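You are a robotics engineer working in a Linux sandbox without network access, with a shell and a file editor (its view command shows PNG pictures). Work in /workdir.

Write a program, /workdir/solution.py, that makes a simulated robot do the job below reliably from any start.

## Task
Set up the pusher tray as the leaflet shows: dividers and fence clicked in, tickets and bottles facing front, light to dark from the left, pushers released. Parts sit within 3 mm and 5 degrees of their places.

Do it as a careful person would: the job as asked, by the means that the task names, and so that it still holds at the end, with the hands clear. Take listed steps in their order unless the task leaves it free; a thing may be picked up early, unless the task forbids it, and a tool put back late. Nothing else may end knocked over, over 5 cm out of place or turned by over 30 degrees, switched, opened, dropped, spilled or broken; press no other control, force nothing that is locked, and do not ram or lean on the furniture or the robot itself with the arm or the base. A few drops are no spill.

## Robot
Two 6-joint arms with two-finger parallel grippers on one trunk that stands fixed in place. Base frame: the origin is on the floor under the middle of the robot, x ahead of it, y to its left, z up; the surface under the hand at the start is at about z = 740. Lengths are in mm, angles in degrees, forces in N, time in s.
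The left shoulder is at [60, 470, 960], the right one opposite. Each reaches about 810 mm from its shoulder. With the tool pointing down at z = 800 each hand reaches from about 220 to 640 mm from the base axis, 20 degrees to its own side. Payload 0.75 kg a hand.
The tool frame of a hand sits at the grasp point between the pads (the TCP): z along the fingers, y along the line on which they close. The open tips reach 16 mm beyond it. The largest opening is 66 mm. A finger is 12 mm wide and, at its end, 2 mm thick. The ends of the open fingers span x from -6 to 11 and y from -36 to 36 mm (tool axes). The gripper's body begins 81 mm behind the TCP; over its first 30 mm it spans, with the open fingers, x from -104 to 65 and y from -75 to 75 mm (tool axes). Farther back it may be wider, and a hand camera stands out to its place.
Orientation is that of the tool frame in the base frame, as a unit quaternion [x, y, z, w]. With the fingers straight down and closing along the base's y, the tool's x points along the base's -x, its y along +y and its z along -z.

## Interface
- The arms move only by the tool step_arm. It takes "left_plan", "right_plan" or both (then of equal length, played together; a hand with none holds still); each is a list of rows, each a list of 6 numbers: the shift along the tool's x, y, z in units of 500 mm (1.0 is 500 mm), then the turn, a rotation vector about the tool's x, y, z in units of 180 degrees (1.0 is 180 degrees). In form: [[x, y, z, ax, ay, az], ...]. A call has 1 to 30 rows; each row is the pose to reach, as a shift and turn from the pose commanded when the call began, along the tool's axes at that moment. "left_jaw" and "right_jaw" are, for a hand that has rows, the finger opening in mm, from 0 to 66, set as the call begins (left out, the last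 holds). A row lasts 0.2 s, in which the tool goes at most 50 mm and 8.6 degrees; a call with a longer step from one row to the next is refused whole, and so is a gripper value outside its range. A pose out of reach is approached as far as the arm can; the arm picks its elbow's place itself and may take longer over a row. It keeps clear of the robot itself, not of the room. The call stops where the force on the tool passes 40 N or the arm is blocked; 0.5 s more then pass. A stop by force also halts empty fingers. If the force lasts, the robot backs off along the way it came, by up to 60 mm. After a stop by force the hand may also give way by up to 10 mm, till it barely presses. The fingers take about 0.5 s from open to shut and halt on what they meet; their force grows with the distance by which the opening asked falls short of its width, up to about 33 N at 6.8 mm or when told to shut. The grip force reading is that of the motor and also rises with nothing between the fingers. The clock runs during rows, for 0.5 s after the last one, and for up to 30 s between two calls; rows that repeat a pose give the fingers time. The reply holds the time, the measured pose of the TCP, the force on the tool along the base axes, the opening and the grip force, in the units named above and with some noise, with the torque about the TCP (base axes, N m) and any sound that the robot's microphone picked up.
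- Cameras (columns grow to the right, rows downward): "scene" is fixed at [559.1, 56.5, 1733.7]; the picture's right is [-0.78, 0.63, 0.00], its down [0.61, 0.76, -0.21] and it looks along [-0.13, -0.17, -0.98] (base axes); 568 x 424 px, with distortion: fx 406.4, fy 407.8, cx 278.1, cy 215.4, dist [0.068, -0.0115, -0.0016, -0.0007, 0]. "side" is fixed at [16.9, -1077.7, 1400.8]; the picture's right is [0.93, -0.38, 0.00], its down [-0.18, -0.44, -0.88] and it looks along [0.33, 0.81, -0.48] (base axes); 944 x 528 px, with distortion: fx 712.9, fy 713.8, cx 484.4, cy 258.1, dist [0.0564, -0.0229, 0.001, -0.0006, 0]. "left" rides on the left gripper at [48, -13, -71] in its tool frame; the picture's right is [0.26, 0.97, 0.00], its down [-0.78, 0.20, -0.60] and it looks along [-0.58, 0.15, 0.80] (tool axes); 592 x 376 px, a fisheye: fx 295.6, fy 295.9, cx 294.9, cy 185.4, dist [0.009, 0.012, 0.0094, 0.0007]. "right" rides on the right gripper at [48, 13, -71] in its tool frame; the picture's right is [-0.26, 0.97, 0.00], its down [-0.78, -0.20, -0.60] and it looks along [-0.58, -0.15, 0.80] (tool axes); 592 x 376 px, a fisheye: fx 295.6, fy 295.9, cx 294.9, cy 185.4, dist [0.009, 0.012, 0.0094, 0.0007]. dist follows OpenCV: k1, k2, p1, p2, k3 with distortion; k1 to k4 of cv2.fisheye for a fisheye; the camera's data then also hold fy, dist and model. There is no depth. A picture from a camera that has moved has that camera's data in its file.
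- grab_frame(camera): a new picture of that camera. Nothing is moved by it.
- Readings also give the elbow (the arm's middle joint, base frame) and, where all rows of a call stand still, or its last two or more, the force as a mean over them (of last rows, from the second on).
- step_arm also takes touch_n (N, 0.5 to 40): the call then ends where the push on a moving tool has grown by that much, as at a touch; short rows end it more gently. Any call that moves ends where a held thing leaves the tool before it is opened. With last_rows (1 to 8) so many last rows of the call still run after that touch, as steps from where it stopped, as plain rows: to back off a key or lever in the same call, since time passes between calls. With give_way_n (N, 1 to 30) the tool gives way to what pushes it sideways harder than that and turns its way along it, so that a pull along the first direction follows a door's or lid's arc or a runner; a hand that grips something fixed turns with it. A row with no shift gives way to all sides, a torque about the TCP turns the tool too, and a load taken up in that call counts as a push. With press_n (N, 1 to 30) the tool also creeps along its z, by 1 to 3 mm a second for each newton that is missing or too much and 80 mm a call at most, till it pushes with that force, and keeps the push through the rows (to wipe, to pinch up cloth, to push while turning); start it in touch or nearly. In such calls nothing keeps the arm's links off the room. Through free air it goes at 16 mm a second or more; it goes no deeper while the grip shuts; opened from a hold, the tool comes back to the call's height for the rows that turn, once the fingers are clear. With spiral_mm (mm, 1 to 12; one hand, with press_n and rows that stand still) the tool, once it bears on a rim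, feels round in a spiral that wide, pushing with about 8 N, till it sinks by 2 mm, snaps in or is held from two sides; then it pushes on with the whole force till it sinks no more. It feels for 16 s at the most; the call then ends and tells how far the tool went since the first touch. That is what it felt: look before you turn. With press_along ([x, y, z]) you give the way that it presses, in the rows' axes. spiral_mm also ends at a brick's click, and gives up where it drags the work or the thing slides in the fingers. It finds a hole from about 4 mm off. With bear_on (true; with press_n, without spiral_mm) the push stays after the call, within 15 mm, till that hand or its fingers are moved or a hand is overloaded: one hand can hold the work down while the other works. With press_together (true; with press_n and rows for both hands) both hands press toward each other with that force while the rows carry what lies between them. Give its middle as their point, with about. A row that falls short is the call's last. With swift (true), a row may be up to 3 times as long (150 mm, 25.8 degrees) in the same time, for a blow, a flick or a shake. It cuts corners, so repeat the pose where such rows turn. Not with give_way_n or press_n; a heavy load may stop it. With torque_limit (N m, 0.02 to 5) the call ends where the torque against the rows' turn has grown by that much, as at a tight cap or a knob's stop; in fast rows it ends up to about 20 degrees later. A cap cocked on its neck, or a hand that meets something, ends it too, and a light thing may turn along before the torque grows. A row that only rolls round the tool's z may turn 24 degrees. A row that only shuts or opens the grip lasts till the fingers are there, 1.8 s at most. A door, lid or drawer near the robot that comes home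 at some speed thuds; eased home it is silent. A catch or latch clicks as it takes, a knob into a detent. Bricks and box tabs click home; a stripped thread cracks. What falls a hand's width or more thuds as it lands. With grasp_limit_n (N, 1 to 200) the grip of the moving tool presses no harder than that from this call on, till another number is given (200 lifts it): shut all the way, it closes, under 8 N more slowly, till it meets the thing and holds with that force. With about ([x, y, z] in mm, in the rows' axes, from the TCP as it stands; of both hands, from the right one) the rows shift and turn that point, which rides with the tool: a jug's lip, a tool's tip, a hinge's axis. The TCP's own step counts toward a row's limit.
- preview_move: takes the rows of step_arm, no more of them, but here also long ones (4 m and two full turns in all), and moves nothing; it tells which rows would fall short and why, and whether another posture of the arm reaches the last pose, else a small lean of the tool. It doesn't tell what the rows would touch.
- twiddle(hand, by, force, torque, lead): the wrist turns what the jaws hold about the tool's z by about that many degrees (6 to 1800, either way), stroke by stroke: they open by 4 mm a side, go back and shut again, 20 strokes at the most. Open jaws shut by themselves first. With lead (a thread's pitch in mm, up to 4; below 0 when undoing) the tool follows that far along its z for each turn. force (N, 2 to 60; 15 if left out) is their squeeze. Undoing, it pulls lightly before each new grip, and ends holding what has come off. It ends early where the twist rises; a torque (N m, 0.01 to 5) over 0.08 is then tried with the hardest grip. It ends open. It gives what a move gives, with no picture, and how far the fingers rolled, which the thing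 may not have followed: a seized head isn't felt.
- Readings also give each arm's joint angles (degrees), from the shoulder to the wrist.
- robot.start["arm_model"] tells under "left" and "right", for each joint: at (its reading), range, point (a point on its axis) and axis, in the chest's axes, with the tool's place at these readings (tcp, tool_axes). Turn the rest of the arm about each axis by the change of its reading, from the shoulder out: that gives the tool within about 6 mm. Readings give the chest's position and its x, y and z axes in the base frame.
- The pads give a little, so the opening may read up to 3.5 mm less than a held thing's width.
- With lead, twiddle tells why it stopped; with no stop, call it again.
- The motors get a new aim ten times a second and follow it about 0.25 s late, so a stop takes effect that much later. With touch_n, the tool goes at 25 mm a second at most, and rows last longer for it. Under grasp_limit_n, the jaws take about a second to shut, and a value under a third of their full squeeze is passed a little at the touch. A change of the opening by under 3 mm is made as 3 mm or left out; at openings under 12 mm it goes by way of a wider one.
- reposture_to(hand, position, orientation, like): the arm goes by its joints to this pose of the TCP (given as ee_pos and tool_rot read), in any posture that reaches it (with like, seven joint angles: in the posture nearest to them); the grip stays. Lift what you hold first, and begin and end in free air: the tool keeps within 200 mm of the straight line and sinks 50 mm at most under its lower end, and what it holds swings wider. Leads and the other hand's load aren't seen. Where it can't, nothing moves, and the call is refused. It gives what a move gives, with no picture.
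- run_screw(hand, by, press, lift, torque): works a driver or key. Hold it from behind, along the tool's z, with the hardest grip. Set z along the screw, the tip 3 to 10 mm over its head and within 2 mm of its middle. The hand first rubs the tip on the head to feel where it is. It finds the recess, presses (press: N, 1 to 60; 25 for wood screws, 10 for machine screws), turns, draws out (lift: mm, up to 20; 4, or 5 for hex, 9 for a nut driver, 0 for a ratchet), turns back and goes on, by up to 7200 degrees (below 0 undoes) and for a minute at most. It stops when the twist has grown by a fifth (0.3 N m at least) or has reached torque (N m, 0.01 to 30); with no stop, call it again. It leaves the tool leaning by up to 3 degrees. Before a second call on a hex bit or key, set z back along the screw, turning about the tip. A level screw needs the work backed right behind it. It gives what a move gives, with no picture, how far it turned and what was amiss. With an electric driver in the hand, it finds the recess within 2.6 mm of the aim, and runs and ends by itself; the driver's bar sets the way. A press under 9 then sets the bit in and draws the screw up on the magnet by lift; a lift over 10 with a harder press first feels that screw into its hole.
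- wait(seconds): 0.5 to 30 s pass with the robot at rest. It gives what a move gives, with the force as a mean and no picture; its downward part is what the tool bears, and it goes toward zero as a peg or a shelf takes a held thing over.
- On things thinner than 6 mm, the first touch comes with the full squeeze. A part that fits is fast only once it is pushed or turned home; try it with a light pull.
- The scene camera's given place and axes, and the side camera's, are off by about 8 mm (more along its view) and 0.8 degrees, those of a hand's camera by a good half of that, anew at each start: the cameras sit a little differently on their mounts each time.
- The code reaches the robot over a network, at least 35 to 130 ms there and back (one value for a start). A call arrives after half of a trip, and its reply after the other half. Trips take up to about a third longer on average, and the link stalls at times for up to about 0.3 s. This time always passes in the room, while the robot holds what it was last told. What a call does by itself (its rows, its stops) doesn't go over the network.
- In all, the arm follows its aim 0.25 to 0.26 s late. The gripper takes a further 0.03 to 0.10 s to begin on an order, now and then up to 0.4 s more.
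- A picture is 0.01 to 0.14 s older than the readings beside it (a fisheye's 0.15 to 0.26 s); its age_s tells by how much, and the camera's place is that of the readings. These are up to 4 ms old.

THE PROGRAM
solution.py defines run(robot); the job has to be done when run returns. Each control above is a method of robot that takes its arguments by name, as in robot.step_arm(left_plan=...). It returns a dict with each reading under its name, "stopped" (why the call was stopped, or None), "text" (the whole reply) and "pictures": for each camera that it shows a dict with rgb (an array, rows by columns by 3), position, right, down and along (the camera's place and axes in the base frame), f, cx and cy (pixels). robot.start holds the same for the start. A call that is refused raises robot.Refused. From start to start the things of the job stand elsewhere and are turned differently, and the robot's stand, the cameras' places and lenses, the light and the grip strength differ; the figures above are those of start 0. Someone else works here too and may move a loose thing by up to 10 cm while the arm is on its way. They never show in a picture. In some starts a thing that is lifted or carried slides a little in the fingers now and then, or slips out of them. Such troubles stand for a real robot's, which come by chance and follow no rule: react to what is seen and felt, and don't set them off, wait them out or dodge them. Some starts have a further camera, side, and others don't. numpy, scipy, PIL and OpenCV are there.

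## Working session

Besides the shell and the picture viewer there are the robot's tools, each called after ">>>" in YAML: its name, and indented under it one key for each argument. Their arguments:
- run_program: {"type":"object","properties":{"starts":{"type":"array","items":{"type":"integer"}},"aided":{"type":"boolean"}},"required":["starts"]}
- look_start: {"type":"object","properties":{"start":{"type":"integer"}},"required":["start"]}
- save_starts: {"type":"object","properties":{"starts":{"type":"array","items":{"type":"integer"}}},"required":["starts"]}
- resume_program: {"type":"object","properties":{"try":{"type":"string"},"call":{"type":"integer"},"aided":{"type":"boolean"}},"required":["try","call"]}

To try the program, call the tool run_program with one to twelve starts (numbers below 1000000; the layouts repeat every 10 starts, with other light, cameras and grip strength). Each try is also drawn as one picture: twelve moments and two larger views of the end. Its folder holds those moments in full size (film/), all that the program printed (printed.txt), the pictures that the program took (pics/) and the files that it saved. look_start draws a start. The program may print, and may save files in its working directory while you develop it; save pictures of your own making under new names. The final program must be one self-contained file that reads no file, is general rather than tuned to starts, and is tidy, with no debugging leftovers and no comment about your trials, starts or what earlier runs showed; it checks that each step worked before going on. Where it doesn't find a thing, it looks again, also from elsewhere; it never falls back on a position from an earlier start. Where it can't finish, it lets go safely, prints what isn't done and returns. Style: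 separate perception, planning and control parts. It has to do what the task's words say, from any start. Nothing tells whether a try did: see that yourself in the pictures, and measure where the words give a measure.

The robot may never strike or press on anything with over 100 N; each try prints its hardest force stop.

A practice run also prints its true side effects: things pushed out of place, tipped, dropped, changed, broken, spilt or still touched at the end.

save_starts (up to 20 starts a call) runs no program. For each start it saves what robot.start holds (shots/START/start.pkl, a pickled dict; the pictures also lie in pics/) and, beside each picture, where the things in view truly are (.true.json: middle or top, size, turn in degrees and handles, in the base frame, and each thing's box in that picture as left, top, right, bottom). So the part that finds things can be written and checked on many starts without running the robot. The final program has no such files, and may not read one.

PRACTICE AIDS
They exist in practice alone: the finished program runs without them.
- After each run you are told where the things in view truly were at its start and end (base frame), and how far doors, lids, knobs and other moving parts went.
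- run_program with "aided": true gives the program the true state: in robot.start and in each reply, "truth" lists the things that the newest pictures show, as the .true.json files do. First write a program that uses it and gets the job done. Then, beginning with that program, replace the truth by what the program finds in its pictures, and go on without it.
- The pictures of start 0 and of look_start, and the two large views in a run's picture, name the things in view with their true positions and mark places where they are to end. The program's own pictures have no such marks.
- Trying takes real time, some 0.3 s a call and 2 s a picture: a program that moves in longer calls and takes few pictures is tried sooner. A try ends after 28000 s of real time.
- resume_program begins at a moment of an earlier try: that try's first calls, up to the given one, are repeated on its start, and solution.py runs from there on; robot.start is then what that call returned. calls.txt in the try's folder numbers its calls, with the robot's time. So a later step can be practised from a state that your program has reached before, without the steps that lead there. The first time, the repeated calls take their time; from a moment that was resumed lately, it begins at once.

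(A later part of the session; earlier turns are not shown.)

```bash
cd /workdir && wc -l src/*.py dev/*.py build.py && cat build.py && cat src/a_geometry.py src/b_kin.py
```

```text
   106 src/a_geometry.py
    64 src/b_kin.py
   315 src/c_view.py
    46 src/d_fingers.py
   192 src/e_things.py
   113 src/f_scene.py
   231 src/g_plan.py
   178 src/h_hand.py
   207 src/i_job.py
     8 dev/a1.py
    40 dev/a10.py
    11 dev/a11.py
    25 dev/a12.py
    17 dev/a13.py
    12 dev/a14.py
    19 dev/a2.py
    12 dev/a3.py
    13 dev/a4.py
    31 dev/a5.py
    69 dev/a6.py
    36 dev/a7.py
    28 dev/a8.py
     9 dev/a9.py
     7 dev/b1.py
    25 dev/b2.py
    11 dev/b3.py
     4 dev/b4.py
    13 dev/b5.py
    10 dev/b6.py
    16 dev/b7.py
     9 dev/b8.py
    17 dev/b9.py
    39 dev/base.py
    20 dev/c1.py
    12 dev/c2.py
     8 dev/c3.py
    31 dev/cam.py
    62 dev/common.py
    28 dev/e1.py
    31 dev/e2.py
    17 dev/e3.py
    99 dev/job.py
    27 dev/l1.py
    17 dev/l2.py
    30 dev/rec.py
     2 dev/s.py
    39 dev/t.py
   105 dev/u.py
    12 build.py
  2473 total
"""build.py -> final; build.py dev [run tag] [extra.py]"""
import sys,glob,pickle,base64
src=''.join(open(f).read() for f in sorted(glob.glob('/workdir/src/*.py')))
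a=sys.argv[1:]
if a:
    src+=open('/workdir/dev/job.py').read()
    if a[-1].endswith('.py'): src+='\n'+open(a.pop()).read()
    if len(a)>1:
        notes=pickle.load(open(f'/workdir/runs/{a[1]}/log.pkl','rb'))[2]
        n,_,k=[x for x in notes if x[1]=='check '+a[2]][-1]
        src+=f'\nRESUME=({n},{base64.b64encode(k["state"])!r})\n';print('resume at',n)
compile(src,'s','exec');open('/workdir/solution.py','w').write(src)
import copy
import itertools

import cv2
import numpy as np
from scipy.spatial.transform import Rotation


# ======================================================================================
# Geometry: poses are 4 x 4 matrices, lengths are in mm and angles in degrees
# ======================================================================================

def turn(vector):
    """Rotation matrix of a rotation vector."""
    return cv2.Rodrigues(np.radians(np.asarray(vector, float)))[0]


def turn_vector(matrix):
    return Rotation.from_matrix(matrix[:3, :3]).as_rotvec(degrees=True)


def pose(position=(0, 0, 0), rotation=None):
    matrix = np.eye(4)
    matrix[:3, 3] = position
    if rotation is not None:
        matrix[:3, :3] = rotation
    return matrix


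def shift(x=0.0, y=0.0, z=0.0):
    return pose((x, y, z))


def spin(x=0.0, y=0.0, z=0.0):
    return pose(rotation=turn((x, y, z)))


def nudge(six):
    """Pose of a shift and a rotation vector."""
    return pose(six[:3], turn(six[3:6]))


def as_six(matrix):
    return np.r_[matrix[:3, 3], turn_vector(matrix)]


def inverse(matrix):
    return pose(-matrix[:3, :3].T @ matrix[:3, 3], matrix[:3, :3].T)


def carry(matrix, points):
    return np.asarray(points, float) @ matrix[:3, :3].T + matrix[:3, 3]


def flat_pose(x, y, z, yaw):
    return pose((x, y, z), turn((0, 0, yaw)))


def yaw_of(matrix):
    return np.degrees(np.arctan2(matrix[1, 0], matrix[0, 0]))


def wrap(angle, period=360.0):
    return (angle + period / 2) % period - period / 2


def unit(vectors):
    return vectors / (np.linalg.norm(vectors, axis=-1, keepdims=True) + 1e-12)


def norm(vector):
    return float(np.linalg.norm(vector))


def jacobian(function, x, step=1e-3):
    """Value and forward-difference derivative of a vector function."""
    value = function(x)
    columns = [(function(x + step * e) - value) / step for e in np.eye(len(x))]
    return value, np.stack(columns, axis=-1)


def box_corners(low, high):
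    return np.array(list(itertools.product(*zip(low, high))), float)


def hull_points(corners, spacing=6.0):
    """Points along the lines between all corners of a convex body, thinned out to about the given spacing."""
    corners = np.asarray(corners, float)
    points = np.concatenate([corners] + [np.linspace(a, b, 2 + int(2 * norm(b - a) / spacing))
                                         for a, b in itertools.combinations(corners, 2)])
    first = np.unique(np.round(points / spacing), axis=0, return_index=True)[1]
    return points[np.union1d(first, np.arange(len(corners)))]


def between(first, last, part):
    """The pose at a part of the way from one pose to another."""
    rotation = first[:3, :3] @ turn(part * turn_vector(inverse(first) @ last))
    return pose(first[:3, 3] + part * (last[:3, 3] - first[:3, 3]), rotation)


FINGERS_DOWN = pose(rotation=np.diag([-1.0, 1.0, -1.0]))


def pointing(x, y, z, heading=0.0, pitch=0.0):
    """Pose of a tool whose fingers point down and, by the pitch, ahead along the heading."""
    return shift(x, y, z) @ spin(z=heading) @ spin(y=-pitch) @ FINGERS_DOWN


class Linkage:
    """Kinematics of one arm, built from the robot's own description of it."""

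    def __init__(self, model, chest):
        moving = [i for i, (low, high) in enumerate(model["range"]) if high > low]
        self.moving = moving
        self.home = np.array(model["at"])[moving]
        self.limits = np.array(model["range"])[moving]
        self.points = carry(chest, np.array(model["point"])[moving])
        self.axes = unit(np.array(model["axis"])[moving] @ chest[:3, :3].T)
        left, _, right = np.linalg.svd(np.array(model["tool_axes"]).T)
        self.home_tool = chest @ pose(model["tcp"], left @ right)
        self.shoulder = self.points[1]
        self.wrist_back = norm(self.home_tool[:3, 3] - self.points[4])

    def with_errors(self, errors):
        """The same arm with joint offsets (6), longer links (2), a displaced tool (6) and base (6)."""
        other = copy.deepcopy(self)
        other.home = self.home - errors[0:6]
        for length, first, last, carried in ((errors[6], 1, 2, 2), (errors[7], 2, 4, 3)):
            growth = length * unit(self.points[last] - self.points[first])
            other.points[carried:] += growth
            other.home_tool[:3, 3] += growth
        base = pose(self.shoulder) @ nudge(errors[14:20]) @ pose(-self.shoulder)
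        other.points, other.axes = carry(base, other.points), self.axes @ base[:3, :3].T
        other.home_tool = base @ other.home_tool @ nudge(errors[8:14])
        return other

    def chain(self, angles):
        """Tool pose, and a point on the axis of each joint with the axis's direction."""
        moved = np.eye(4)
        points, axes = np.empty((6, 3)), np.empty((6, 3))
        for i in range(6):
            points[i] = carry(moved, self.points[i])
            axes[i] = moved[:3, :3] @ self.axes[i]
            rotation = turn(self.axes[i] * (angles[i] - self.home[i]))
            moved = moved @ pose(self.points[i] - rotation @ self.points[i], rotation)
        return moved @ self.home_tool, points, axes

    def forward(self, angles):
        return self.chain(angles)[0]

    def rates(self, angles):
        """Tool pose, and the tool's shift and turn (base axes) for a degree of each joint."""
        tool, points, axes = self.chain(angles)
        return tool, np.vstack([np.radians(np.cross(axes, tool[:3, 3] - points)).T, axes.T])

    def solve(self, goal, angles):
        """Joint angles near the given ones that reach the goal, or None."""
        angles = np.array(angles, float)
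        for _ in range(40):
            tool, rates = self.rates(angles)
            miss = np.r_[goal[:3, 3] - tool[:3, 3], turn_vector(goal[:3, :3] @ tool[:3, :3].T)]
            if np.abs(miss).max() < 2e-3:
                return angles
            step = np.linalg.solve(rates.T @ rates + 1e-4 * np.eye(6), rates.T @ miss)
            angles += step / max(1.0, np.abs(step).max() / 20)
        return None

    def stretch(self, tool):
        """Distance from the shoulder to the wrist."""
        return norm(tool[:3, 3] - self.wrist_back * tool[:3, 2] - self.shoulder)
```

```bash
cd /workdir && cat src/c_view.py src/d_fingers.py
```

```text
# ======================================================================================
# Perception: cameras and fitting of edge models
# ======================================================================================

BLOOM = 0.25    # pixels by which bright areas spill over their edges


class View:
    """One picture with its lens model; `blocked` marks the pixels that the fingers and their load hide."""

    def __init__(self, picture):
        self.rgb = np.ascontiguousarray(picture["rgb"][..., :3], np.uint8)
        self.size = np.array(self.rgb.shape[1::-1])
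        self.focal = np.array([picture["f"], picture.get("fy", picture["f"])])
        self.centre = np.array([picture["cx"], picture["cy"]])
        self.dist = np.r_[picture.get("dist", []), np.zeros(5)][:5]
        self.fisheye = picture.get("model") == "fisheye"
        left, _, right = np.linalg.svd(np.c_[picture["right"], picture["down"], picture["along"]])
        self.stated = pose(picture["position"], left @ right)
        self.pose = self.stated
        self.blocked = np.zeros(self.rgb.shape[:2], np.uint8)
        self.smooth = cv2.GaussianBlur(self.rgb.astype(np.float32), (0, 0), 0.7)
        red, green, blue = self.smooth.transpose(2, 0, 1)
        self.images = {"grey": (red + green + blue) / 3, "pale": red.copy(), "warm": red - blue, "red": red - green,
                       "warm or pale": np.dstack([red - blue, 0.4 * red])}

    def project(self, points):
        """Pixels of points given in the camera's frame."""
        k = self.dist
        if self.fisheye:
            radius = np.hypot(points[..., 0], points[..., 1]) + 1e-9
            angle = np.arctan2(radius, points[..., 2])
            a2 = np.minimum(angle * angle, 2.5)
            bent = angle * (1 + a2 * (k[0] + a2 * (k[1] + a2 * (k[2] + a2 * k[3]))))
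            return points[..., :2] * (bent / radius)[..., None] * self.focal + self.centre
        depth = np.maximum(points[..., 2], 1.0)
        x, y = points[..., 0] / depth, points[..., 1] / depth
        r2 = np.minimum(x * x + y * y, 2.0)
        gain = 1 + r2 * (k[0] + r2 * (k[1] + r2 * k[4]))
        bent = np.stack([x * gain + 2 * k[2] * x * y + k[3] * (r2 + 2 * x * x),
                         y * gain + k[2] * (r2 + 2 * y * y) + 2 * k[3] * x * y], axis=-1)
        return bent * self.focal + self.centre

    def rays(self, pixels):
        """Directions in the room along which the given pixels look."""
        wanted = (np.asarray(pixels, float) - self.centre) / self.focal
        flat = wanted.copy()
        for _ in range(10):
            radius = np.linalg.norm(flat, axis=-1, keepdims=True) + 1e-9
            if self.fisheye:
                rays = np.concatenate([flat * np.sin(radius) / radius, np.cos(radius)], axis=-1)
            else:
                rays = unit(np.concatenate([flat, np.ones_like(radius)], axis=-1))
            flat += wanted - (self.project(1000 * rays) - self.centre) / self.focal
        return rays @ self.pose[:3, :3].T

    def on_level(self, pixels, height):
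        """Points at a given height that the pixels show."""
        rays = self.rays(pixels)
        return self.pose[:3, 3] + rays * (height - self.pose[2, 3]) / np.minimum(rays[..., 2:], -1e-3)

    def pixels(self, points, frame=None):
        """Pixels of points given in the room, or in a frame that stands in the room."""
        to_camera = inverse(self.pose) if frame is None else inverse(self.pose) @ frame
        return self.project(carry(to_camera, points))

    def cover(self, bodies, margin=3):
        """The pixels of convex bodies, given by their corners in the camera's frame, with a margin."""
        mask = np.zeros(self.rgb.shape[:2], np.uint8)
        parts = np.linspace(0, 1, 17)[:, None]
        for corners in bodies:
            middle = unit(unit(corners).mean(axis=0))
            across = np.linalg.svd(middle[None])[2][1:]
            flat = (corners @ across.T / np.maximum(corners @ middle, 1.0)[:, None]).astype(np.float32)
            ring = corners[cv2.convexHull(flat, returnPoints=False)[:, 0]]
            outline = np.concatenate([a + parts * (b - a) for a, b in zip(ring, np.roll(ring, -1, axis=0))])
            cv2.fillPoly(mask, [np.round(self.project(outline)).astype(np.int32)], 1)
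        return cv2.dilate(mask, cv2.getStructuringElement(cv2.MORPH_ELLIPSE, (2 * margin + 1,) * 2))

    def hide(self, boxes):
        """Mark what lies behind boxes (frame, low corner, high corner) as blocked."""
        self.blocked = self.blocked | self.cover([carry(inverse(self.pose) @ frame, box_corners(low, high))
                                                  for frame, low, high in boxes], 5)

    def shows(self, pixels, border=3):
        """Which pixels lie in the picture and are not blocked."""
        inside = ((pixels > border) & (pixels < self.size - 1 - border)).all(axis=-1)
        index = np.clip(np.round(pixels), 0, self.size - 1).astype(int)
        return inside & (self.blocked[index[..., 1], index[..., 0]] == 0)


def sample(image, pixels):
    """Bilinear values of an image at an array of pixels."""
    flat = np.asarray(pixels, np.float32).reshape(-1, 2)
    width = 4096
    padded = np.zeros((-(-max(len(flat), 1) // width) * width, 2), np.float32)
    padded[:len(flat)] = flat
    values = cv2.remap(image, padded.reshape(-1, width, 2), None, cv2.INTER_LINEAR,
                       borderMode=cv2.BORDER_REPLICATE)
    values = values.reshape((-1,) + image.shape[2:])[:len(flat)]
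    return values.reshape(pixels.shape[:-1] + image.shape[2:])


class Edges:
    """Points along the straight edges of a thing, in the thing's own frame, as one kind of image shows them.

    An edge is (start, end, bright, faces): `bright` points to its brighter side, and `faces` holds
    the normal of a face that has to be in view, and optionally of one that has to be turned away.
    `boxes` are parts of the thing that can hide the edges.
    """

    def __init__(self, image, edges, spacing=4.0, boxes=()):
        self.image, self.listed = image, edges
        self.boxes = [(np.eye(4), np.array(low, float), np.array(high, float)) for low, high in boxes]
        rows = []
        for start, end, bright, faces in edges:
            start, end = np.array(start, float), np.array(end, float)
            count = max(1, int(round(norm(end - start) / spacing)))
            seen, unseen = (list(faces) + [(0, 0, 0)] * 2)[:2]
            for part in (np.arange(count) + 0.5) / count:
                rows.append(np.r_[start + part * (end - start), unit(end - start), bright, seen, unseen])
        self.rows = np.array(rows)

    points = property(lambda self: self.rows[:, 0:3])
    along = property(lambda self: self.rows[:, 3:6])
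    bright = property(lambda self: self.rows[:, 6:9])

    def facing(self, eye):
        """Which points show as an edge from the given place."""
        sight = unit(eye - self.points)
        seen, unseen = self.rows[:, 9:12], self.rows[:, 12:15]
        return (((sight * seen).sum(axis=1) > 0.04) | ~seen.any(axis=1)) & \
               (((sight * unseen).sum(axis=1) < -0.02) | ~unseen.any(axis=1))


def box_outline(low, high, sign=1.0, skip=()):
    """The edges that can form the outline of a box; sign 1 for a box darker than what lies behind."""
    corners = np.array([low, high], float)
    edges = []
    for axis in range(3):
        a, b = (axis + 1) % 3, (axis + 2) % 3
        for i in (0, 1):
            for j in (0, 1):
                start, first, second = corners[0].copy(), np.zeros(3), np.zeros(3)
                start[a], start[b] = corners[i, a], corners[j, b]
                end = start.copy()
                end[axis] = corners[1, axis]
                first[a], second[b] = 2 * i - 1, 2 * j - 1
                for seen, unseen in ((first, second), (second, first)):
                    if not any((seen == s).all() or (unseen == s).all() for s in np.array(skip).reshape(-1, 3)):
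                        edges.append((start, end, sign * (first + second), (seen, unseen)))
    return edges


def top_outline(low, high, height):
    """The edges of a level rectangle that is brighter than what lies round it."""
    (x0, y0), (x1, y1) = low, high
    ring = np.array([(x0, y0, height), (x1, y0, height), (x1, y1, height), (x0, y1, height)], float)
    return [(a, b, unit(np.cross((0, 0, 1), b - a)), [(0, 0, 1)]) for a, b in zip(ring, np.roll(ring, -1, axis=0))]


def cylinder_outline(radius, bottom, top, sides=20):
    """The edges that can form the outline of a dark upright cylinder."""
    def outward(angle):
        return turn((0, 0, angle))[:, 0]

    edges, up, half = [], np.array([0.0, 0.0, 1.0]), 180.0 / sides
    for angle in np.arange(sides) * 2 * half:
        out = outward(angle)
        middle, aside = radius * out, np.cross(up, out)
        for sense in (1, -1):
            edges.append((middle + (bottom + 2) * up, middle + (top - 2) * up, out,
                          [outward(angle + sense * (half + 2)), outward(angle - sense * (half + 2))]))
        edges.append((middle + top * up - aside, middle + top * up + aside, out + up, [up, out]))
        edges.append((middle + bottom * up - aside, middle + bottom * up + aside, out - up, [out]))
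    return edges


def hidden_by(boxes, eye, points):
    """Which points lie behind one of the boxes (frame, low corner, high corner)."""
    hidden = np.zeros(len(points), bool)
    for frame, low, high in boxes:
        back = inverse(frame)
        origin = carry(back, eye)
        way = carry(back, points) - origin
        way[np.abs(way) < 1e-9] = 1e-9
        first, second = (low - origin) / way, (high - origin) / way
        enter, leave = np.minimum(first, second).max(axis=1), np.maximum(first, second).min(axis=1)
        hidden |= (enter < leave) & (leave > 0) & (enter < 1 - 4 / np.linalg.norm(way, axis=1))
    return hidden


def edge_pixels(view, edges, placed, boxes=()):
    """Indices, pixels and bright-side normals of the edge points in view; `placed` maps to the camera."""
    eye = inverse(placed)[:3, 3]
    pixels = view.project(carry(placed, edges.points))
    index = np.flatnonzero(edges.facing(eye) & view.shows(pixels))
    index = index[~hidden_by(edges.boxes + list(boxes), eye, edges.points[index])]
    pixels, points = pixels[index], edges.points[index]
    along = view.project(carry(placed, points + 0.1 * edges.along[index])) - pixels
    normals = unit(along[:, ::-1] * [-1, 1])
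    aside = view.project(carry(placed, points + 0.1 * edges.bright[index])) - pixels
    return index, pixels, normals * np.sign((aside * normals).sum(axis=1))[:, None]


def find_steps(image, pixels, normals, reach):
    """Offset along each normal to the best rise of any of the image's layers within reach, and its steepness."""
    offsets = np.arange(-reach - 0.5, reach + 0.6, 0.5)
    profile = sample(image, pixels[:, None] + normals[:, None] * offsets[None, :, None])
    slope = np.atleast_3d(profile[:, 2:] - profile[:, :-2]).max(axis=2)
    peaks = (slope[:, 1:-1] >= slope[:, :-2]) & (slope[:, 1:-1] >= slope[:, 2:])
    liking = np.sqrt(np.maximum(slope[:, 1:-1], 0)) * peaks * (1 - 0.4 * (offsets[2:-2] / reach) ** 2)
    best, row = liking.argmax(axis=1) + 1, np.arange(len(pixels))
    before, top, after = slope[row, best - 1], slope[row, best], slope[row, best + 1]
    between = np.clip(0.5 * (before - after) / np.minimum(before - 2 * top + after, -1e-6), -1, 1)
    return offsets[best + 1] + 0.5 * between + BLOOM, np.where(liking.max(axis=1) > 0, top, 0.0)


class Fit:
    """Result of an edge fit: parameters, what the picture tells of them, and the share of points found."""

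    def __init__(self, x, information, found, looked_for):
        self.x, self.information, self.found, self.looked_for = x, information, found, looked_for
        self.share = found / max(looked_for, 1)


def fit_edges(parts, spread, x=None, reaches=(12, 8, 5, 3, 2, 2), least_step=4.0):
    """Fit parameters so that edge models lie on the edges in pictures.

    A part is (view, edges, place, boxes); place(x) maps the edges' frame to the camera's.
    `spread` holds the standard deviations of the parameters about zero, or their covariance.
    """
    spread = np.asarray(spread, float)
    prior = np.linalg.inv(spread) if spread.ndim == 2 else np.diag(spread ** -2.0)
    x = np.zeros(len(prior)) if x is None else np.array(x, float)
    information, found, looked_for = 0 * prior, 0, 0
    for reach in reaches:
        matches, looked_for = [], 0
        for view, edges, place, boxes in parts:
            index, pixels, normals = edge_pixels(view, edges, place(x), boxes)
            looked_for += len(index)
            if len(index):
                offset, steepness = find_steps(view.images[edges.image], pixels, normals, reach)
                good = steepness > least_step
                matches.append((view, place, edges.points[index[good]], normals[good],
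                                (pixels + normals * offset[:, None])[good]))
        if sum(len(match[2]) for match in matches) < 6:
            return Fit(x, 0 * prior, 0, looked_for)

        def misses(values):
            return np.concatenate([((view.project(carry(place(values), points)) - targets) * normals).sum(axis=1)
                                   for view, place, points, normals, targets in matches])

        miss, slopes = jacobian(misses, x)
        noise = 0.5 + 0.25 * reach
        step = np.zeros(len(x))
        for _ in range(4):
            weight = 1 / (1 + ((miss + slopes @ step) / (0.2 * reach)) ** 2) ** 2 / noise ** 2
            information = slopes.T @ (slopes * weight[:, None])
            step = -np.linalg.solve(information + prior, slopes.T @ (miss * weight) + prior @ x)
        x = x + step
        found = int((np.abs(miss + slopes @ step) < 0.8).sum())
    return Fit(x, information, found, looked_for)


def soft_slopes(view, image, blur):
    """Direction of the slope of an image at each pixel, faded where the slope is weak or hidden."""
    soft = cv2.GaussianBlur(np.atleast_3d(view.images[image])[..., 0], (0, 0), blur)
    slopes = np.dstack([cv2.Sobel(soft, cv2.CV_32F, 1, 0), cv2.Sobel(soft, cv2.CV_32F, 0, 1)]) / 8
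    slopes /= np.linalg.norm(slopes, axis=2, keepdims=True) + 6.0 / blur
    slopes[view.blocked > 0] = 0
    return slopes


def sweep(view, shape, frame, half, yaws, step, blur):
    """How well a picture supports a thing at each place of a grid in a frame's x-y plane, for each yaw.

    Gives the grid's coordinates, the summed support and the number of edge points in view.
    """
    xs, ys = (np.arange(-int(size / step), int(size / step) + 1) * step for size in half)
    pad = int(shape.radius / step) + 2
    wide = np.stack(np.meshgrid(*(np.arange(-pad, len(v) + pad) * step + v[0] for v in (xs, ys)), indexing="ij"), -1)
    to_camera = inverse(view.pose) @ frame
    eye = inverse(to_camera)[:3, 3]
    support, count = np.zeros((2, len(yaws), len(xs), len(ys)), np.float32)
    for edges in shape.layers:
        slopes = soft_slopes(view, edges.image, blur)
        rows = Edges(edges.image, edges.listed, shape.coarse).rows
        for level in np.unique(np.round(rows[:, 2])):
            points = np.dstack([wide, np.full(wide.shape[:2], level)])
            pixels = view.project(carry(to_camera, points))
            slope = sample(slopes, pixels)
            # The image's slope as a direction in the frame, square to the line of sight.
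            rise = np.stack([((view.project(carry(to_camera, points + axis)) - pixels) * slope).sum(axis=-1)
                             for axis in np.eye(3)], axis=-1)
            rise = (unit(rise) * np.linalg.norm(slope, axis=-1, keepdims=True)).astype(np.float32)
            sight = unit(eye - points).astype(np.float32)
            twist, shown = np.cross(sight, rise), view.shows(pixels)
            for k, yaw in enumerate(yaws):
                chosen = rows[np.round(rows[:, 2]) == level, :15].reshape(-1, 5, 3) @ turn((0, 0, yaw)).T
                for point, along, bright, seen, unseen in chosen.astype(np.float32):
                    i, j = pad + np.round(point[:2] / step).astype(int)
                    window = np.s_[i:i + len(xs), j:j + len(ys)]
                    valid = shown[window] & (np.abs(sight[window] @ along) < 0.97)
                    if seen.any():
                        valid &= sight[window] @ seen > 0.04
                    if unseen.any():
                        valid &= sight[window] @ unseen < -0.02
                    agreement = (twist[window] @ along) * np.sign(sight[window] @ np.cross(bright, along))
                    agreement /= np.sqrt(np.maximum(1 - (sight[window] @ along) ** 2, 0.05))
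                    support[k] += valid * agreement * np.abs(agreement)
                    count[k] += valid
    return xs, ys, support, count


# One finger in the tool's frame; y counts outward from the face of its tip.
FINGER_TIP_NEAR, FINGER_TIP_FAR = (7.6, 0.05, 16.4), (-2.1, -0.1, 16.0)
FINGER_BACK = ((7.26, 1.79, 17.07), (17.4, 22.8, -31.6))
FINGER_FRONT = ((-2.1, -0.1, 16.0), (-24.17, 6.17, -45.16))
FINGER_HULLS = (
    [(7.6, 0, 16.5), (-2.1, 0, 16.2), (7.3, 1.8, 17.1), (-2.1, 1.8, 16.5), (19.5, 27.2, -42), (17, 5.5, -42),
     (-28.5, 7.3, -57), (-28.5, 20, -57), (-5, 26, -42)],
    [(19, 5.5, -40), (19, 25.5, -40), (24, 5.5, -44), (24, 25.5, -44), (25, 6, -51), (25, 25.5, -51), (23, 7, -57),
     (23, 26, -57), (16, 7, -62), (16, 27, -62), (-30, 7.5, -62), (-30, 26, -62), (-30, 7.5, -75), (-30, 26, -75)])
# The hand cameras on their mounts, in the tool's frame, before calibration.
MOUNTS = {"left": pose((47.7, -12.6, -70.7), turn((-31.16, -23.98, 72.42))),
          "right": pose((48.3, 12.6, -70.8), turn((-25.68, -33.40, 100.78)))}


def finger_points(points, opening, side):
    return (np.array(points, float) + (0, opening / 2, 0)) * (1, side, 1)


def finger_edges(opening):
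    edges = []
    for side in (1, -1):
        for ends, bright, trim in (((FINGER_TIP_NEAR, FINGER_TIP_FAR), (0, -side, 0), 0.15),
                                   (FINGER_BACK, (1, side, 1), 0.04), (FINGER_FRONT, (0, -side, 0), 0.04)):
            start, end = finger_points(ends, opening, side)
            edges.append((start + trim * (end - start), end - trim * (end - start), bright, ()))
    return Edges("shade", edges, 1.2)


def finger_mask(view, mount, opening):
    """Pixels that the fingers hide."""
    return view.cover([carry(inverse(mount), finger_points(hull, opening, side))
                       for side in (1, -1) for hull in FINGER_HULLS])


def calibrate_mount(hand, shots):
    """True place of a hand's camera in the tool's frame, from pictures of the fingers at known openings."""
    def place(x):
        return inverse(MOUNTS[hand] @ nudge(x))

    for view, _ in shots:
        view.images["shade"] = np.minimum(view.images["grey"], 160)
    parts = [(view, finger_edges(opening), place, ()) for view, opening in shots]
    fit = fit_edges(parts, (3, 3, 6, 0.35, 0.35, 0.35), reaches=(40, 30, 20, 12, 6, 3, 2, 2), least_step=8)
    return MOUNTS[hand] @ nudge(fit.x), fit.share
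```

```bash
cd /workdir && cat src/e_things.py src/f_scene.py
```

```text
# ======================================================================================
# Perception: the shapes of the things
# ======================================================================================

TABLE = 740.0
UP, DOWN = (0, 0, 1), (0, 0, -1)


class Shape:
    """A kind of thing, in a frame at the middle of its underside: its edges and the boxes that it fills.

    The first `clear` boxes are see-through. `coarse` is the spacing of edge points in a search,
    and `slides` tells for some of the six axes by how much a fit can stick wrongly.
    """

    def __init__(self, name, layers, boxes, coarse, slides, clear=0):
        self.name, self.layers, self.coarse, self.clear = name, layers, coarse, clear
        self.slides = [sense * size * np.eye(6)[axis] for axis in slides for size in slides[axis] for sense in (1, -1)]
        self.boxes = [(np.array(low, float), np.array(high, float)) for low, high in boxes]
        self.low = np.min([low for low, _ in self.boxes], axis=0)
        self.high = np.max([high for _, high in self.boxes], axis=0)
        self.radius = max(np.linalg.norm(edges.points[:, :2], axis=1).max() for edges in layers) + 3
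        self.skin = np.concatenate([hull_points(box_corners(low, high)) for low, high in self.boxes])

    def solids(self, frame):
        return [(frame, low, high) for low, high in self.boxes]

    def screens(self, frame):
        return self.solids(frame)[self.clear:]


# The tray's x runs from its front to its back, its y to the left.
TRAY_HALF, TRAY_TOP = (108.8, 91.8), 18.0
LANES = (52.0, 0.0, -52.0)
PUSHER_PARKED, PUSHER_THICK, PUSHER_HALF, PUSHER_TOP = 74.2, 3.0, 14.9, 53.8


def pusher_shape(x=0.0, y=0.0, z=0.0):
    """A pusher's plate and the spring behind it; the frame lies at the foot of the plate's face."""
    at = np.array([x, y, z])
    low, high = at + (0, -PUSHER_HALF, 0), at + (PUSHER_THICK, PUSHER_HALF, PUSHER_TOP)
    boxes = [(low - (1, 1, 0), high + 1), (low - (0, 1, 0), at + (20, PUSHER_HALF + 1, 12))]
    edges = Edges("grey", box_outline(low + (0, 0, 5), high, -1, skip=[DOWN]), 2.0)
    return Shape("pusher", [edges], boxes, 10.0, {0: (4,)})


def tray_shape(parked):
    """The tray, with the pushers of the given lanes drawn back."""
    (length, width), top = TRAY_HALF, TRAY_TOP
    edges = box_outline((-length, -width, 0), (length, width, top))
    edges.append(((-length, 5 - width, top), (-length, width - 5, top), (-1, 0, -1), [(-1, 0, 0)]))
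    boxes = []
    for lane in LANES:
        for side in (1, -1):
            edges.append(((-63.8, lane + 4 * side, top), (71.2, lane + 4 * side, top), (0, -side, 0), [UP]))
        edges += 2 * [((-64.8, lane - 3, top), (-64.8, lane + 3, top), (1, 0, 0), [UP])]
    for lane in parked:
        pusher = pusher_shape(PUSHER_PARKED, lane, top)
        edges += pusher.layers[0].listed
        boxes += pusher.boxes
    return Shape("tray", [Edges("grey", edges, 4.0, boxes)], boxes + [((-length, -width, 0), (length, width, top))],
                 30.0, {0: (12, 24, 36)})


# Dividers, the fence and tickets are flat: their x runs along them.
FOOT_HALF, FOOT_TOP = 4.85, 5.5


def rail_shape(name, length, top, rim_low=None):
    """A clear blade on a white foot; with `rim_low`, it has a red rim from there up."""
    foot = (-length / 2, -FOOT_HALF, 0), (length / 2, FOOT_HALF, FOOT_TOP)
    sides = top_outline(foot[0][:2], foot[1][:2], FOOT_TOP)
    rim = (-length / 2, -1.3, rim_low or top - 1), (length / 2, 1.3, top)
    layers = [Edges("pale", sides[0::2], 5.0, [rim]), Edges("pale", 3 * sides[1::2], 3.0, [rim])]
    if rim_low:
        layers.append(Edges("red", box_outline(*rim, -1), 4.0))
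    else:
        layers.append(Edges("pale", top_outline(rim[0][:2], rim[1][:2], top), 8.0))
    return Shape(name, layers, [((-length / 2, -1.3, 0), rim[1]), foot, rim], 20.0, {0: (7, 14), 1: (3,)}, clear=1)


TICKET_HALF, TICKET_TOP, LABEL_TOP = (20.9, 1.7), 41.0, 27.5
RACK_PLACES = (-70.0, 0.0, 70.0)


def ticket_shape(name, places):
    """Coloured plates in a row, each with a white label on the face that looks along -y."""
    (length, half), outline, labels = TICKET_HALF, [], []
    for x in places:
        outline += box_outline((x - length, -half, LABEL_TOP), (x + length, half, TICKET_TOP), -1, skip=[DOWN])
        labels.append(((x + 3 - length, -half, LABEL_TOP), (x + length - 3, -half, LABEL_TOP), UP, [(0, -1, 0)]))
    boxes = [((x - length, -half, 0), (x + length, half, TICKET_TOP)) for x in places]
    return Shape(name, [Edges("warm or pale", outline, 2.0), Edges("warm", labels, 3.0)], boxes, 12.0,
                 {0: (3,), 1: (2, 4)})


# A bottle's front looks along its -x.
BOTTLE_HALF, BOTTLE_SHOULDER = (12.3, 22.1), 60.5
CAP_RADIUS, CAP_BOTTOM, CAP_TOP = 10.8, 63.0, 92.5


def bottle_shape():
    body = (-BOTTLE_HALF[0], -BOTTLE_HALF[1], 0), (BOTTLE_HALF[0], BOTTLE_HALF[1], BOTTLE_SHOULDER)
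    cap = (-CAP_RADIUS, -CAP_RADIUS, BOTTLE_SHOULDER), (CAP_RADIUS, CAP_RADIUS, CAP_TOP)
    layers = [Edges("warm", box_outline(*body, -1), 3.0, [cap]),
              Edges("pale", cylinder_outline(CAP_RADIUS, CAP_BOTTOM, CAP_TOP), 3.0)]
    return Shape("bottle", layers, [body, cap], 20.0, {0: (4,), 5: (10, 22)})


TRAY, PUSHER, BOTTLE = tray_shape(LANES), pusher_shape(), bottle_shape()
TICKET, RACK = ticket_shape("ticket", [0.0]), ticket_shape("row of tickets", RACK_PLACES)
DIVIDER, FENCE = rail_shape("divider", 160.0, 38.0), rail_shape("fence", 158.0, 48.5, 44.5)


# ======================================================================================
# Perception: finding and measuring things
# ======================================================================================

def locate(views, shape, guess, spread, boxes=(), reach=8, about=None):
    """Fit a thing's pose in the room to pictures.

    `spread` is the doubt of the guess along and about the thing's own axes, or those of the frame `about`.
    """
    pivot = guess if about is None else about
    own = inverse(pivot) @ guess
    boxes = [(inverse(guess) @ frame, low, high) for frame, low, high in boxes]
    parts = [(view, edges, lambda x, placed=inverse(view.pose) @ pivot: placed @ nudge(x) @ own, boxes)
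             for view in views for edges in shape.layers]
    reaches = [value for value in (20, 16, 12, 8, 5, 3) if value <= reach] + [2, 2]
    best = first = fit_edges(parts, spread, None, reaches)
    for slide in shape.slides if about is None else ():
        if best.share < 0.93 and (np.abs(first.x + slide) < 4 * np.array(spread))[slide != 0].all():
            fit = fit_edges(parts, spread, first.x + slide, reaches[-5:])
            best = fit if fit.share > best.share + 0.01 else best
    best.pose = pivot @ nudge(best.x) @ own
    return best


def likely_places(views, shape, frame, half, yaws, most, step=3.0, blur=1.8, taken=()):
    """The best supported poses of a thing about a frame, with their support, best first.

    Its middle keeps clear of the places that are `taken`, given as (shape, pose).
    """
    sweeps = [sweep(view, shape, frame, half, yaws, step, blur) for view in views]
    xs, ys = sweeps[0][:2]
    support, count = (sum(each[i] for each in sweeps) for i in (2, 3))
    score = support / (count + 0.3 * count.max() / len(views) + 1)
    best, turned = score.max(axis=0), score.argmax(axis=0)
    grid = carry(frame, np.stack(np.meshgrid(xs, ys, [0], indexing="ij"), -1)[:, :, 0])

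    def strike_out(other, place):
        best[(np.abs(carry(inverse(place), grid)[..., :2]) < other.high[:2] + 9).all(axis=-1)] = -1

    for other, place in taken:
        strike_out(other, place)
    places = []
    for _ in range(most):
        i, j = np.unravel_index(best.argmax(), best.shape)
        places.append((frame @ flat_pose(xs[i], ys[j], 0, yaws[turned[i, j]]), float(best[i, j])))
        strike_out(shape, places[-1][0])
    return places


ARM_ERROR_SPREAD = np.r_[2, 1.2, 1.2, 3.5, 3.5, 3, 3, 3, 1.2, 1.2, 3, 0.3, 0.3, 0.3, 2, 2, 2, 0.3, 0.3, 0.3]


def calibrate_arms(hands, sightings, tray):
    """Errors of the arms, and the tray's place, from sightings (hand, joint angles, tray in the tool's frame)."""
    count = len(ARM_ERROR_SPREAD)
    spread = np.r_[np.tile(ARM_ERROR_SPREAD, len(hands)), 30, 30, 10]
    noise = np.array([0.7, 0.7, 0.7, 0.25, 0.25, 0.25])

    def unpack(x):
        links = {hand: hand.read_links.with_errors(x[i * count:(i + 1) * count]) for i, hand in enumerate(hands)}
        return links, tray @ flat_pose(x[-3], x[-2], 0, x[-1])

    def misses(x):
        links, place = unpack(x)
        back = inverse(place)
        return np.concatenate([as_six(back @ links[hand].forward(angles) @ seen) / noise
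                               for hand, angles, seen in sightings])

    x = np.zeros(len(spread))
    for stage in range(4):
        miss, slopes = jacobian(misses, x)
        size = np.repeat((miss.reshape(-1, 6) ** 2).mean(axis=1), 6)
        weight = 1 / (1 + size / 4) if stage > 1 else np.ones(len(miss))
        x -= np.linalg.solve(slopes.T @ (slopes * weight[:, None]) + np.diag(spread ** -2.0),
                             slopes.T @ (miss * weight) + x / spread ** 2)
    return unpack(x) + (misses(x).reshape(-1, 6) * noise,)


# ======================================================================================
# Perception: what is known of the table
# ======================================================================================

SHADES = ("ivory", "tan", "cocoa")
COUNTS = {FENCE: 1, BOTTLE: 9, DIVIDER: 4, RACK: 1}
# For a search: the height of a kind over the table, the step between its yaws, and the least support.
SEARCHES = {FENCE: (0.0, 3, 0.3), BOTTLE: (0.0, 12, 0.26), DIVIDER: (0.0, 3, 0.22), RACK: (5.0, 3, 0.24),
            TICKET: (5.0, 10, 0.26)}
COLOUR_SPOTS = {BOTTLE: [(x, y, BOTTLE_SHOULDER) for x in (-6, 0, 6) for y in (-17, 17)],
                TICKET: [(x, y, z) for x in (-12, -4, 4, 12) for y, z in ((0, 41), (-1.7, 35), (1.7, 35))]}
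TABLE_SOLID = (shift(z=TABLE), np.array([-2000.0, -2000.0, -100.0]), np.array([2000.0, 2000.0, 0.0]))


class Thing:
    """A part to be put in. `slot` is set once it is in its place."""

    def __init__(self, shape, place):
        self.shape, self.pose = shape, place
        self.shade = self.slot = None

    def __str__(self):
        return self.shape.name if self.shade is None else self.shade + " " + self.shape.name


class Scene:
    """The tray and the parts, as last seen."""

    def __init__(self, tray):
        self.tray, self.things = tray, []
        self.parked, self.tray_shape = list(LANES), TRAY

    def solids(self, without=None):
        """All boxes that a hand or its load must not meet."""
        return [TABLE_SOLID] + self.tray_shape.solids(self.tray) + [
            box for thing in self.things if thing is not without for box in thing.shape.solids(thing.pose)]

    def screens(self, without=None):
        """All boxes that can hide something."""
        return self.tray_shape.screens(self.tray)[:-1] + [
            box for thing in self.things if thing is not without for box in thing.shape.screens(thing.pose)]

    def loose(self, shape=None):
        return [thing for thing in self.things if thing.slot is None and shape in (None, thing.shape)]

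    def measure(self, views, thing, spread, reach=8, guess=None):
        guess = thing.pose if guess is None else guess
        return locate(views, thing.shape, guess, spread, self.screens(thing), reach)

    def measure_tray(self, views, guess, without=None):
        boxes = [box for thing in self.things if thing is not without for box in thing.shape.screens(thing.pose)]
        return locate(views, self.tray_shape, guess, (3, 3, 2, 0.5, 0.5, 0.7), boxes)

    def search(self, views, shape, centre, half, most, without=None):
        """Poses at which things of a kind stand that are not known yet, with their support."""
        height, step, least = SEARCHES[shape]
        taken = [(TRAY, self.tray)] + [(thing.shape, thing.pose) for thing in self.things if thing is not without]
        places = likely_places(views, shape, shift(*centre, TABLE + height), half, np.arange(-180, 0, step),
                               most, taken=taken)
        return [(upright(locate(views, shape, place, (5, 5, 1, 0.5, 0.5, 4), reach=5).pose, TABLE + height), support)
                for place, support in places if support > least]

    def take_stock(self, sweeps):
        """Find all parts in sets of pictures, each with the middle and half size of what it shows; tells what lacks."""
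        self.things, lacking = [], []
        for shape, count in COUNTS.items():
            found = [each for views, centre, half in sweeps for each in self.search(views, shape, centre, half, count)]
            kept = []
            for place, _ in sorted(found, key=lambda each: -each[1]):
                if len(kept) < count and all(norm((place - other)[:2, 3]) > 20 for other in kept):
                    kept.append(place)
            lacking += [shape.name] * (count - len(kept))
            if shape is RACK:
                shape, kept = TICKET, [place @ shift(x) for place in kept for x in RACK_PLACES]
            self.things += [Thing(shape, place @ spin(z=180 * (shape is BOTTLE and place[0, 0] < 0))) for place in kept]
        views = [view for each, _, _ in sweeps for view in each]
        for thing in self.things:
            spread = (3, 3, 1, 0.5, 0.5, 8 if thing.shape is BOTTLE else 1.5)
            thing.pose = upright(self.measure(views, thing, spread, 5).pose, thing.pose[2, 3])
        return lacking

    def colour(self, views, thing):
        """The red of a thing's plain colour, and its blue as a share of that."""
        spots, values = carry(thing.pose, COLOUR_SPOTS[thing.shape]), []
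        for view in views:
            fit = self.measure([view], thing, (2, 2, 1, 0.3, 0.3, 1), 3)
            if fit.share > 0.3:
                pixels = view.pixels(COLOUR_SPOTS[thing.shape], fit.pose)
                hidden = hidden_by(self.screens(thing) + thing.shape.screens(thing.pose), view.pose[:3, 3], spots)
                values += list(sample(view.smooth, pixels)[view.shows(pixels) & ~hidden])
        if not values:
            return None
        red, _, blue = np.array(values).T
        return np.median(red), np.median(blue / (red + 1))

    def sort_shades(self, views):
        """Name the shades: the palest third is ivory, and the brighter half of the rest is tan."""
        for shape in COLOUR_SPOTS:
            colours = {thing: self.colour(views, thing) for thing in self.loose(shape)}
            if None in colours.values():
                return False
            third = len(colours) // 3
            ranked = sorted(colours, key=lambda thing: -colours[thing][0] * colours[thing][1] ** 2)
            ranked[third:] = sorted(ranked[third:], key=lambda thing: -colours[thing][0])
            for rank, thing in enumerate(ranked):
                thing.shade = SHADES[rank // third]
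        return True


def upright(place, height):
    return flat_pose(place[0, 3], place[1, 3], height, yaw_of(place))
```

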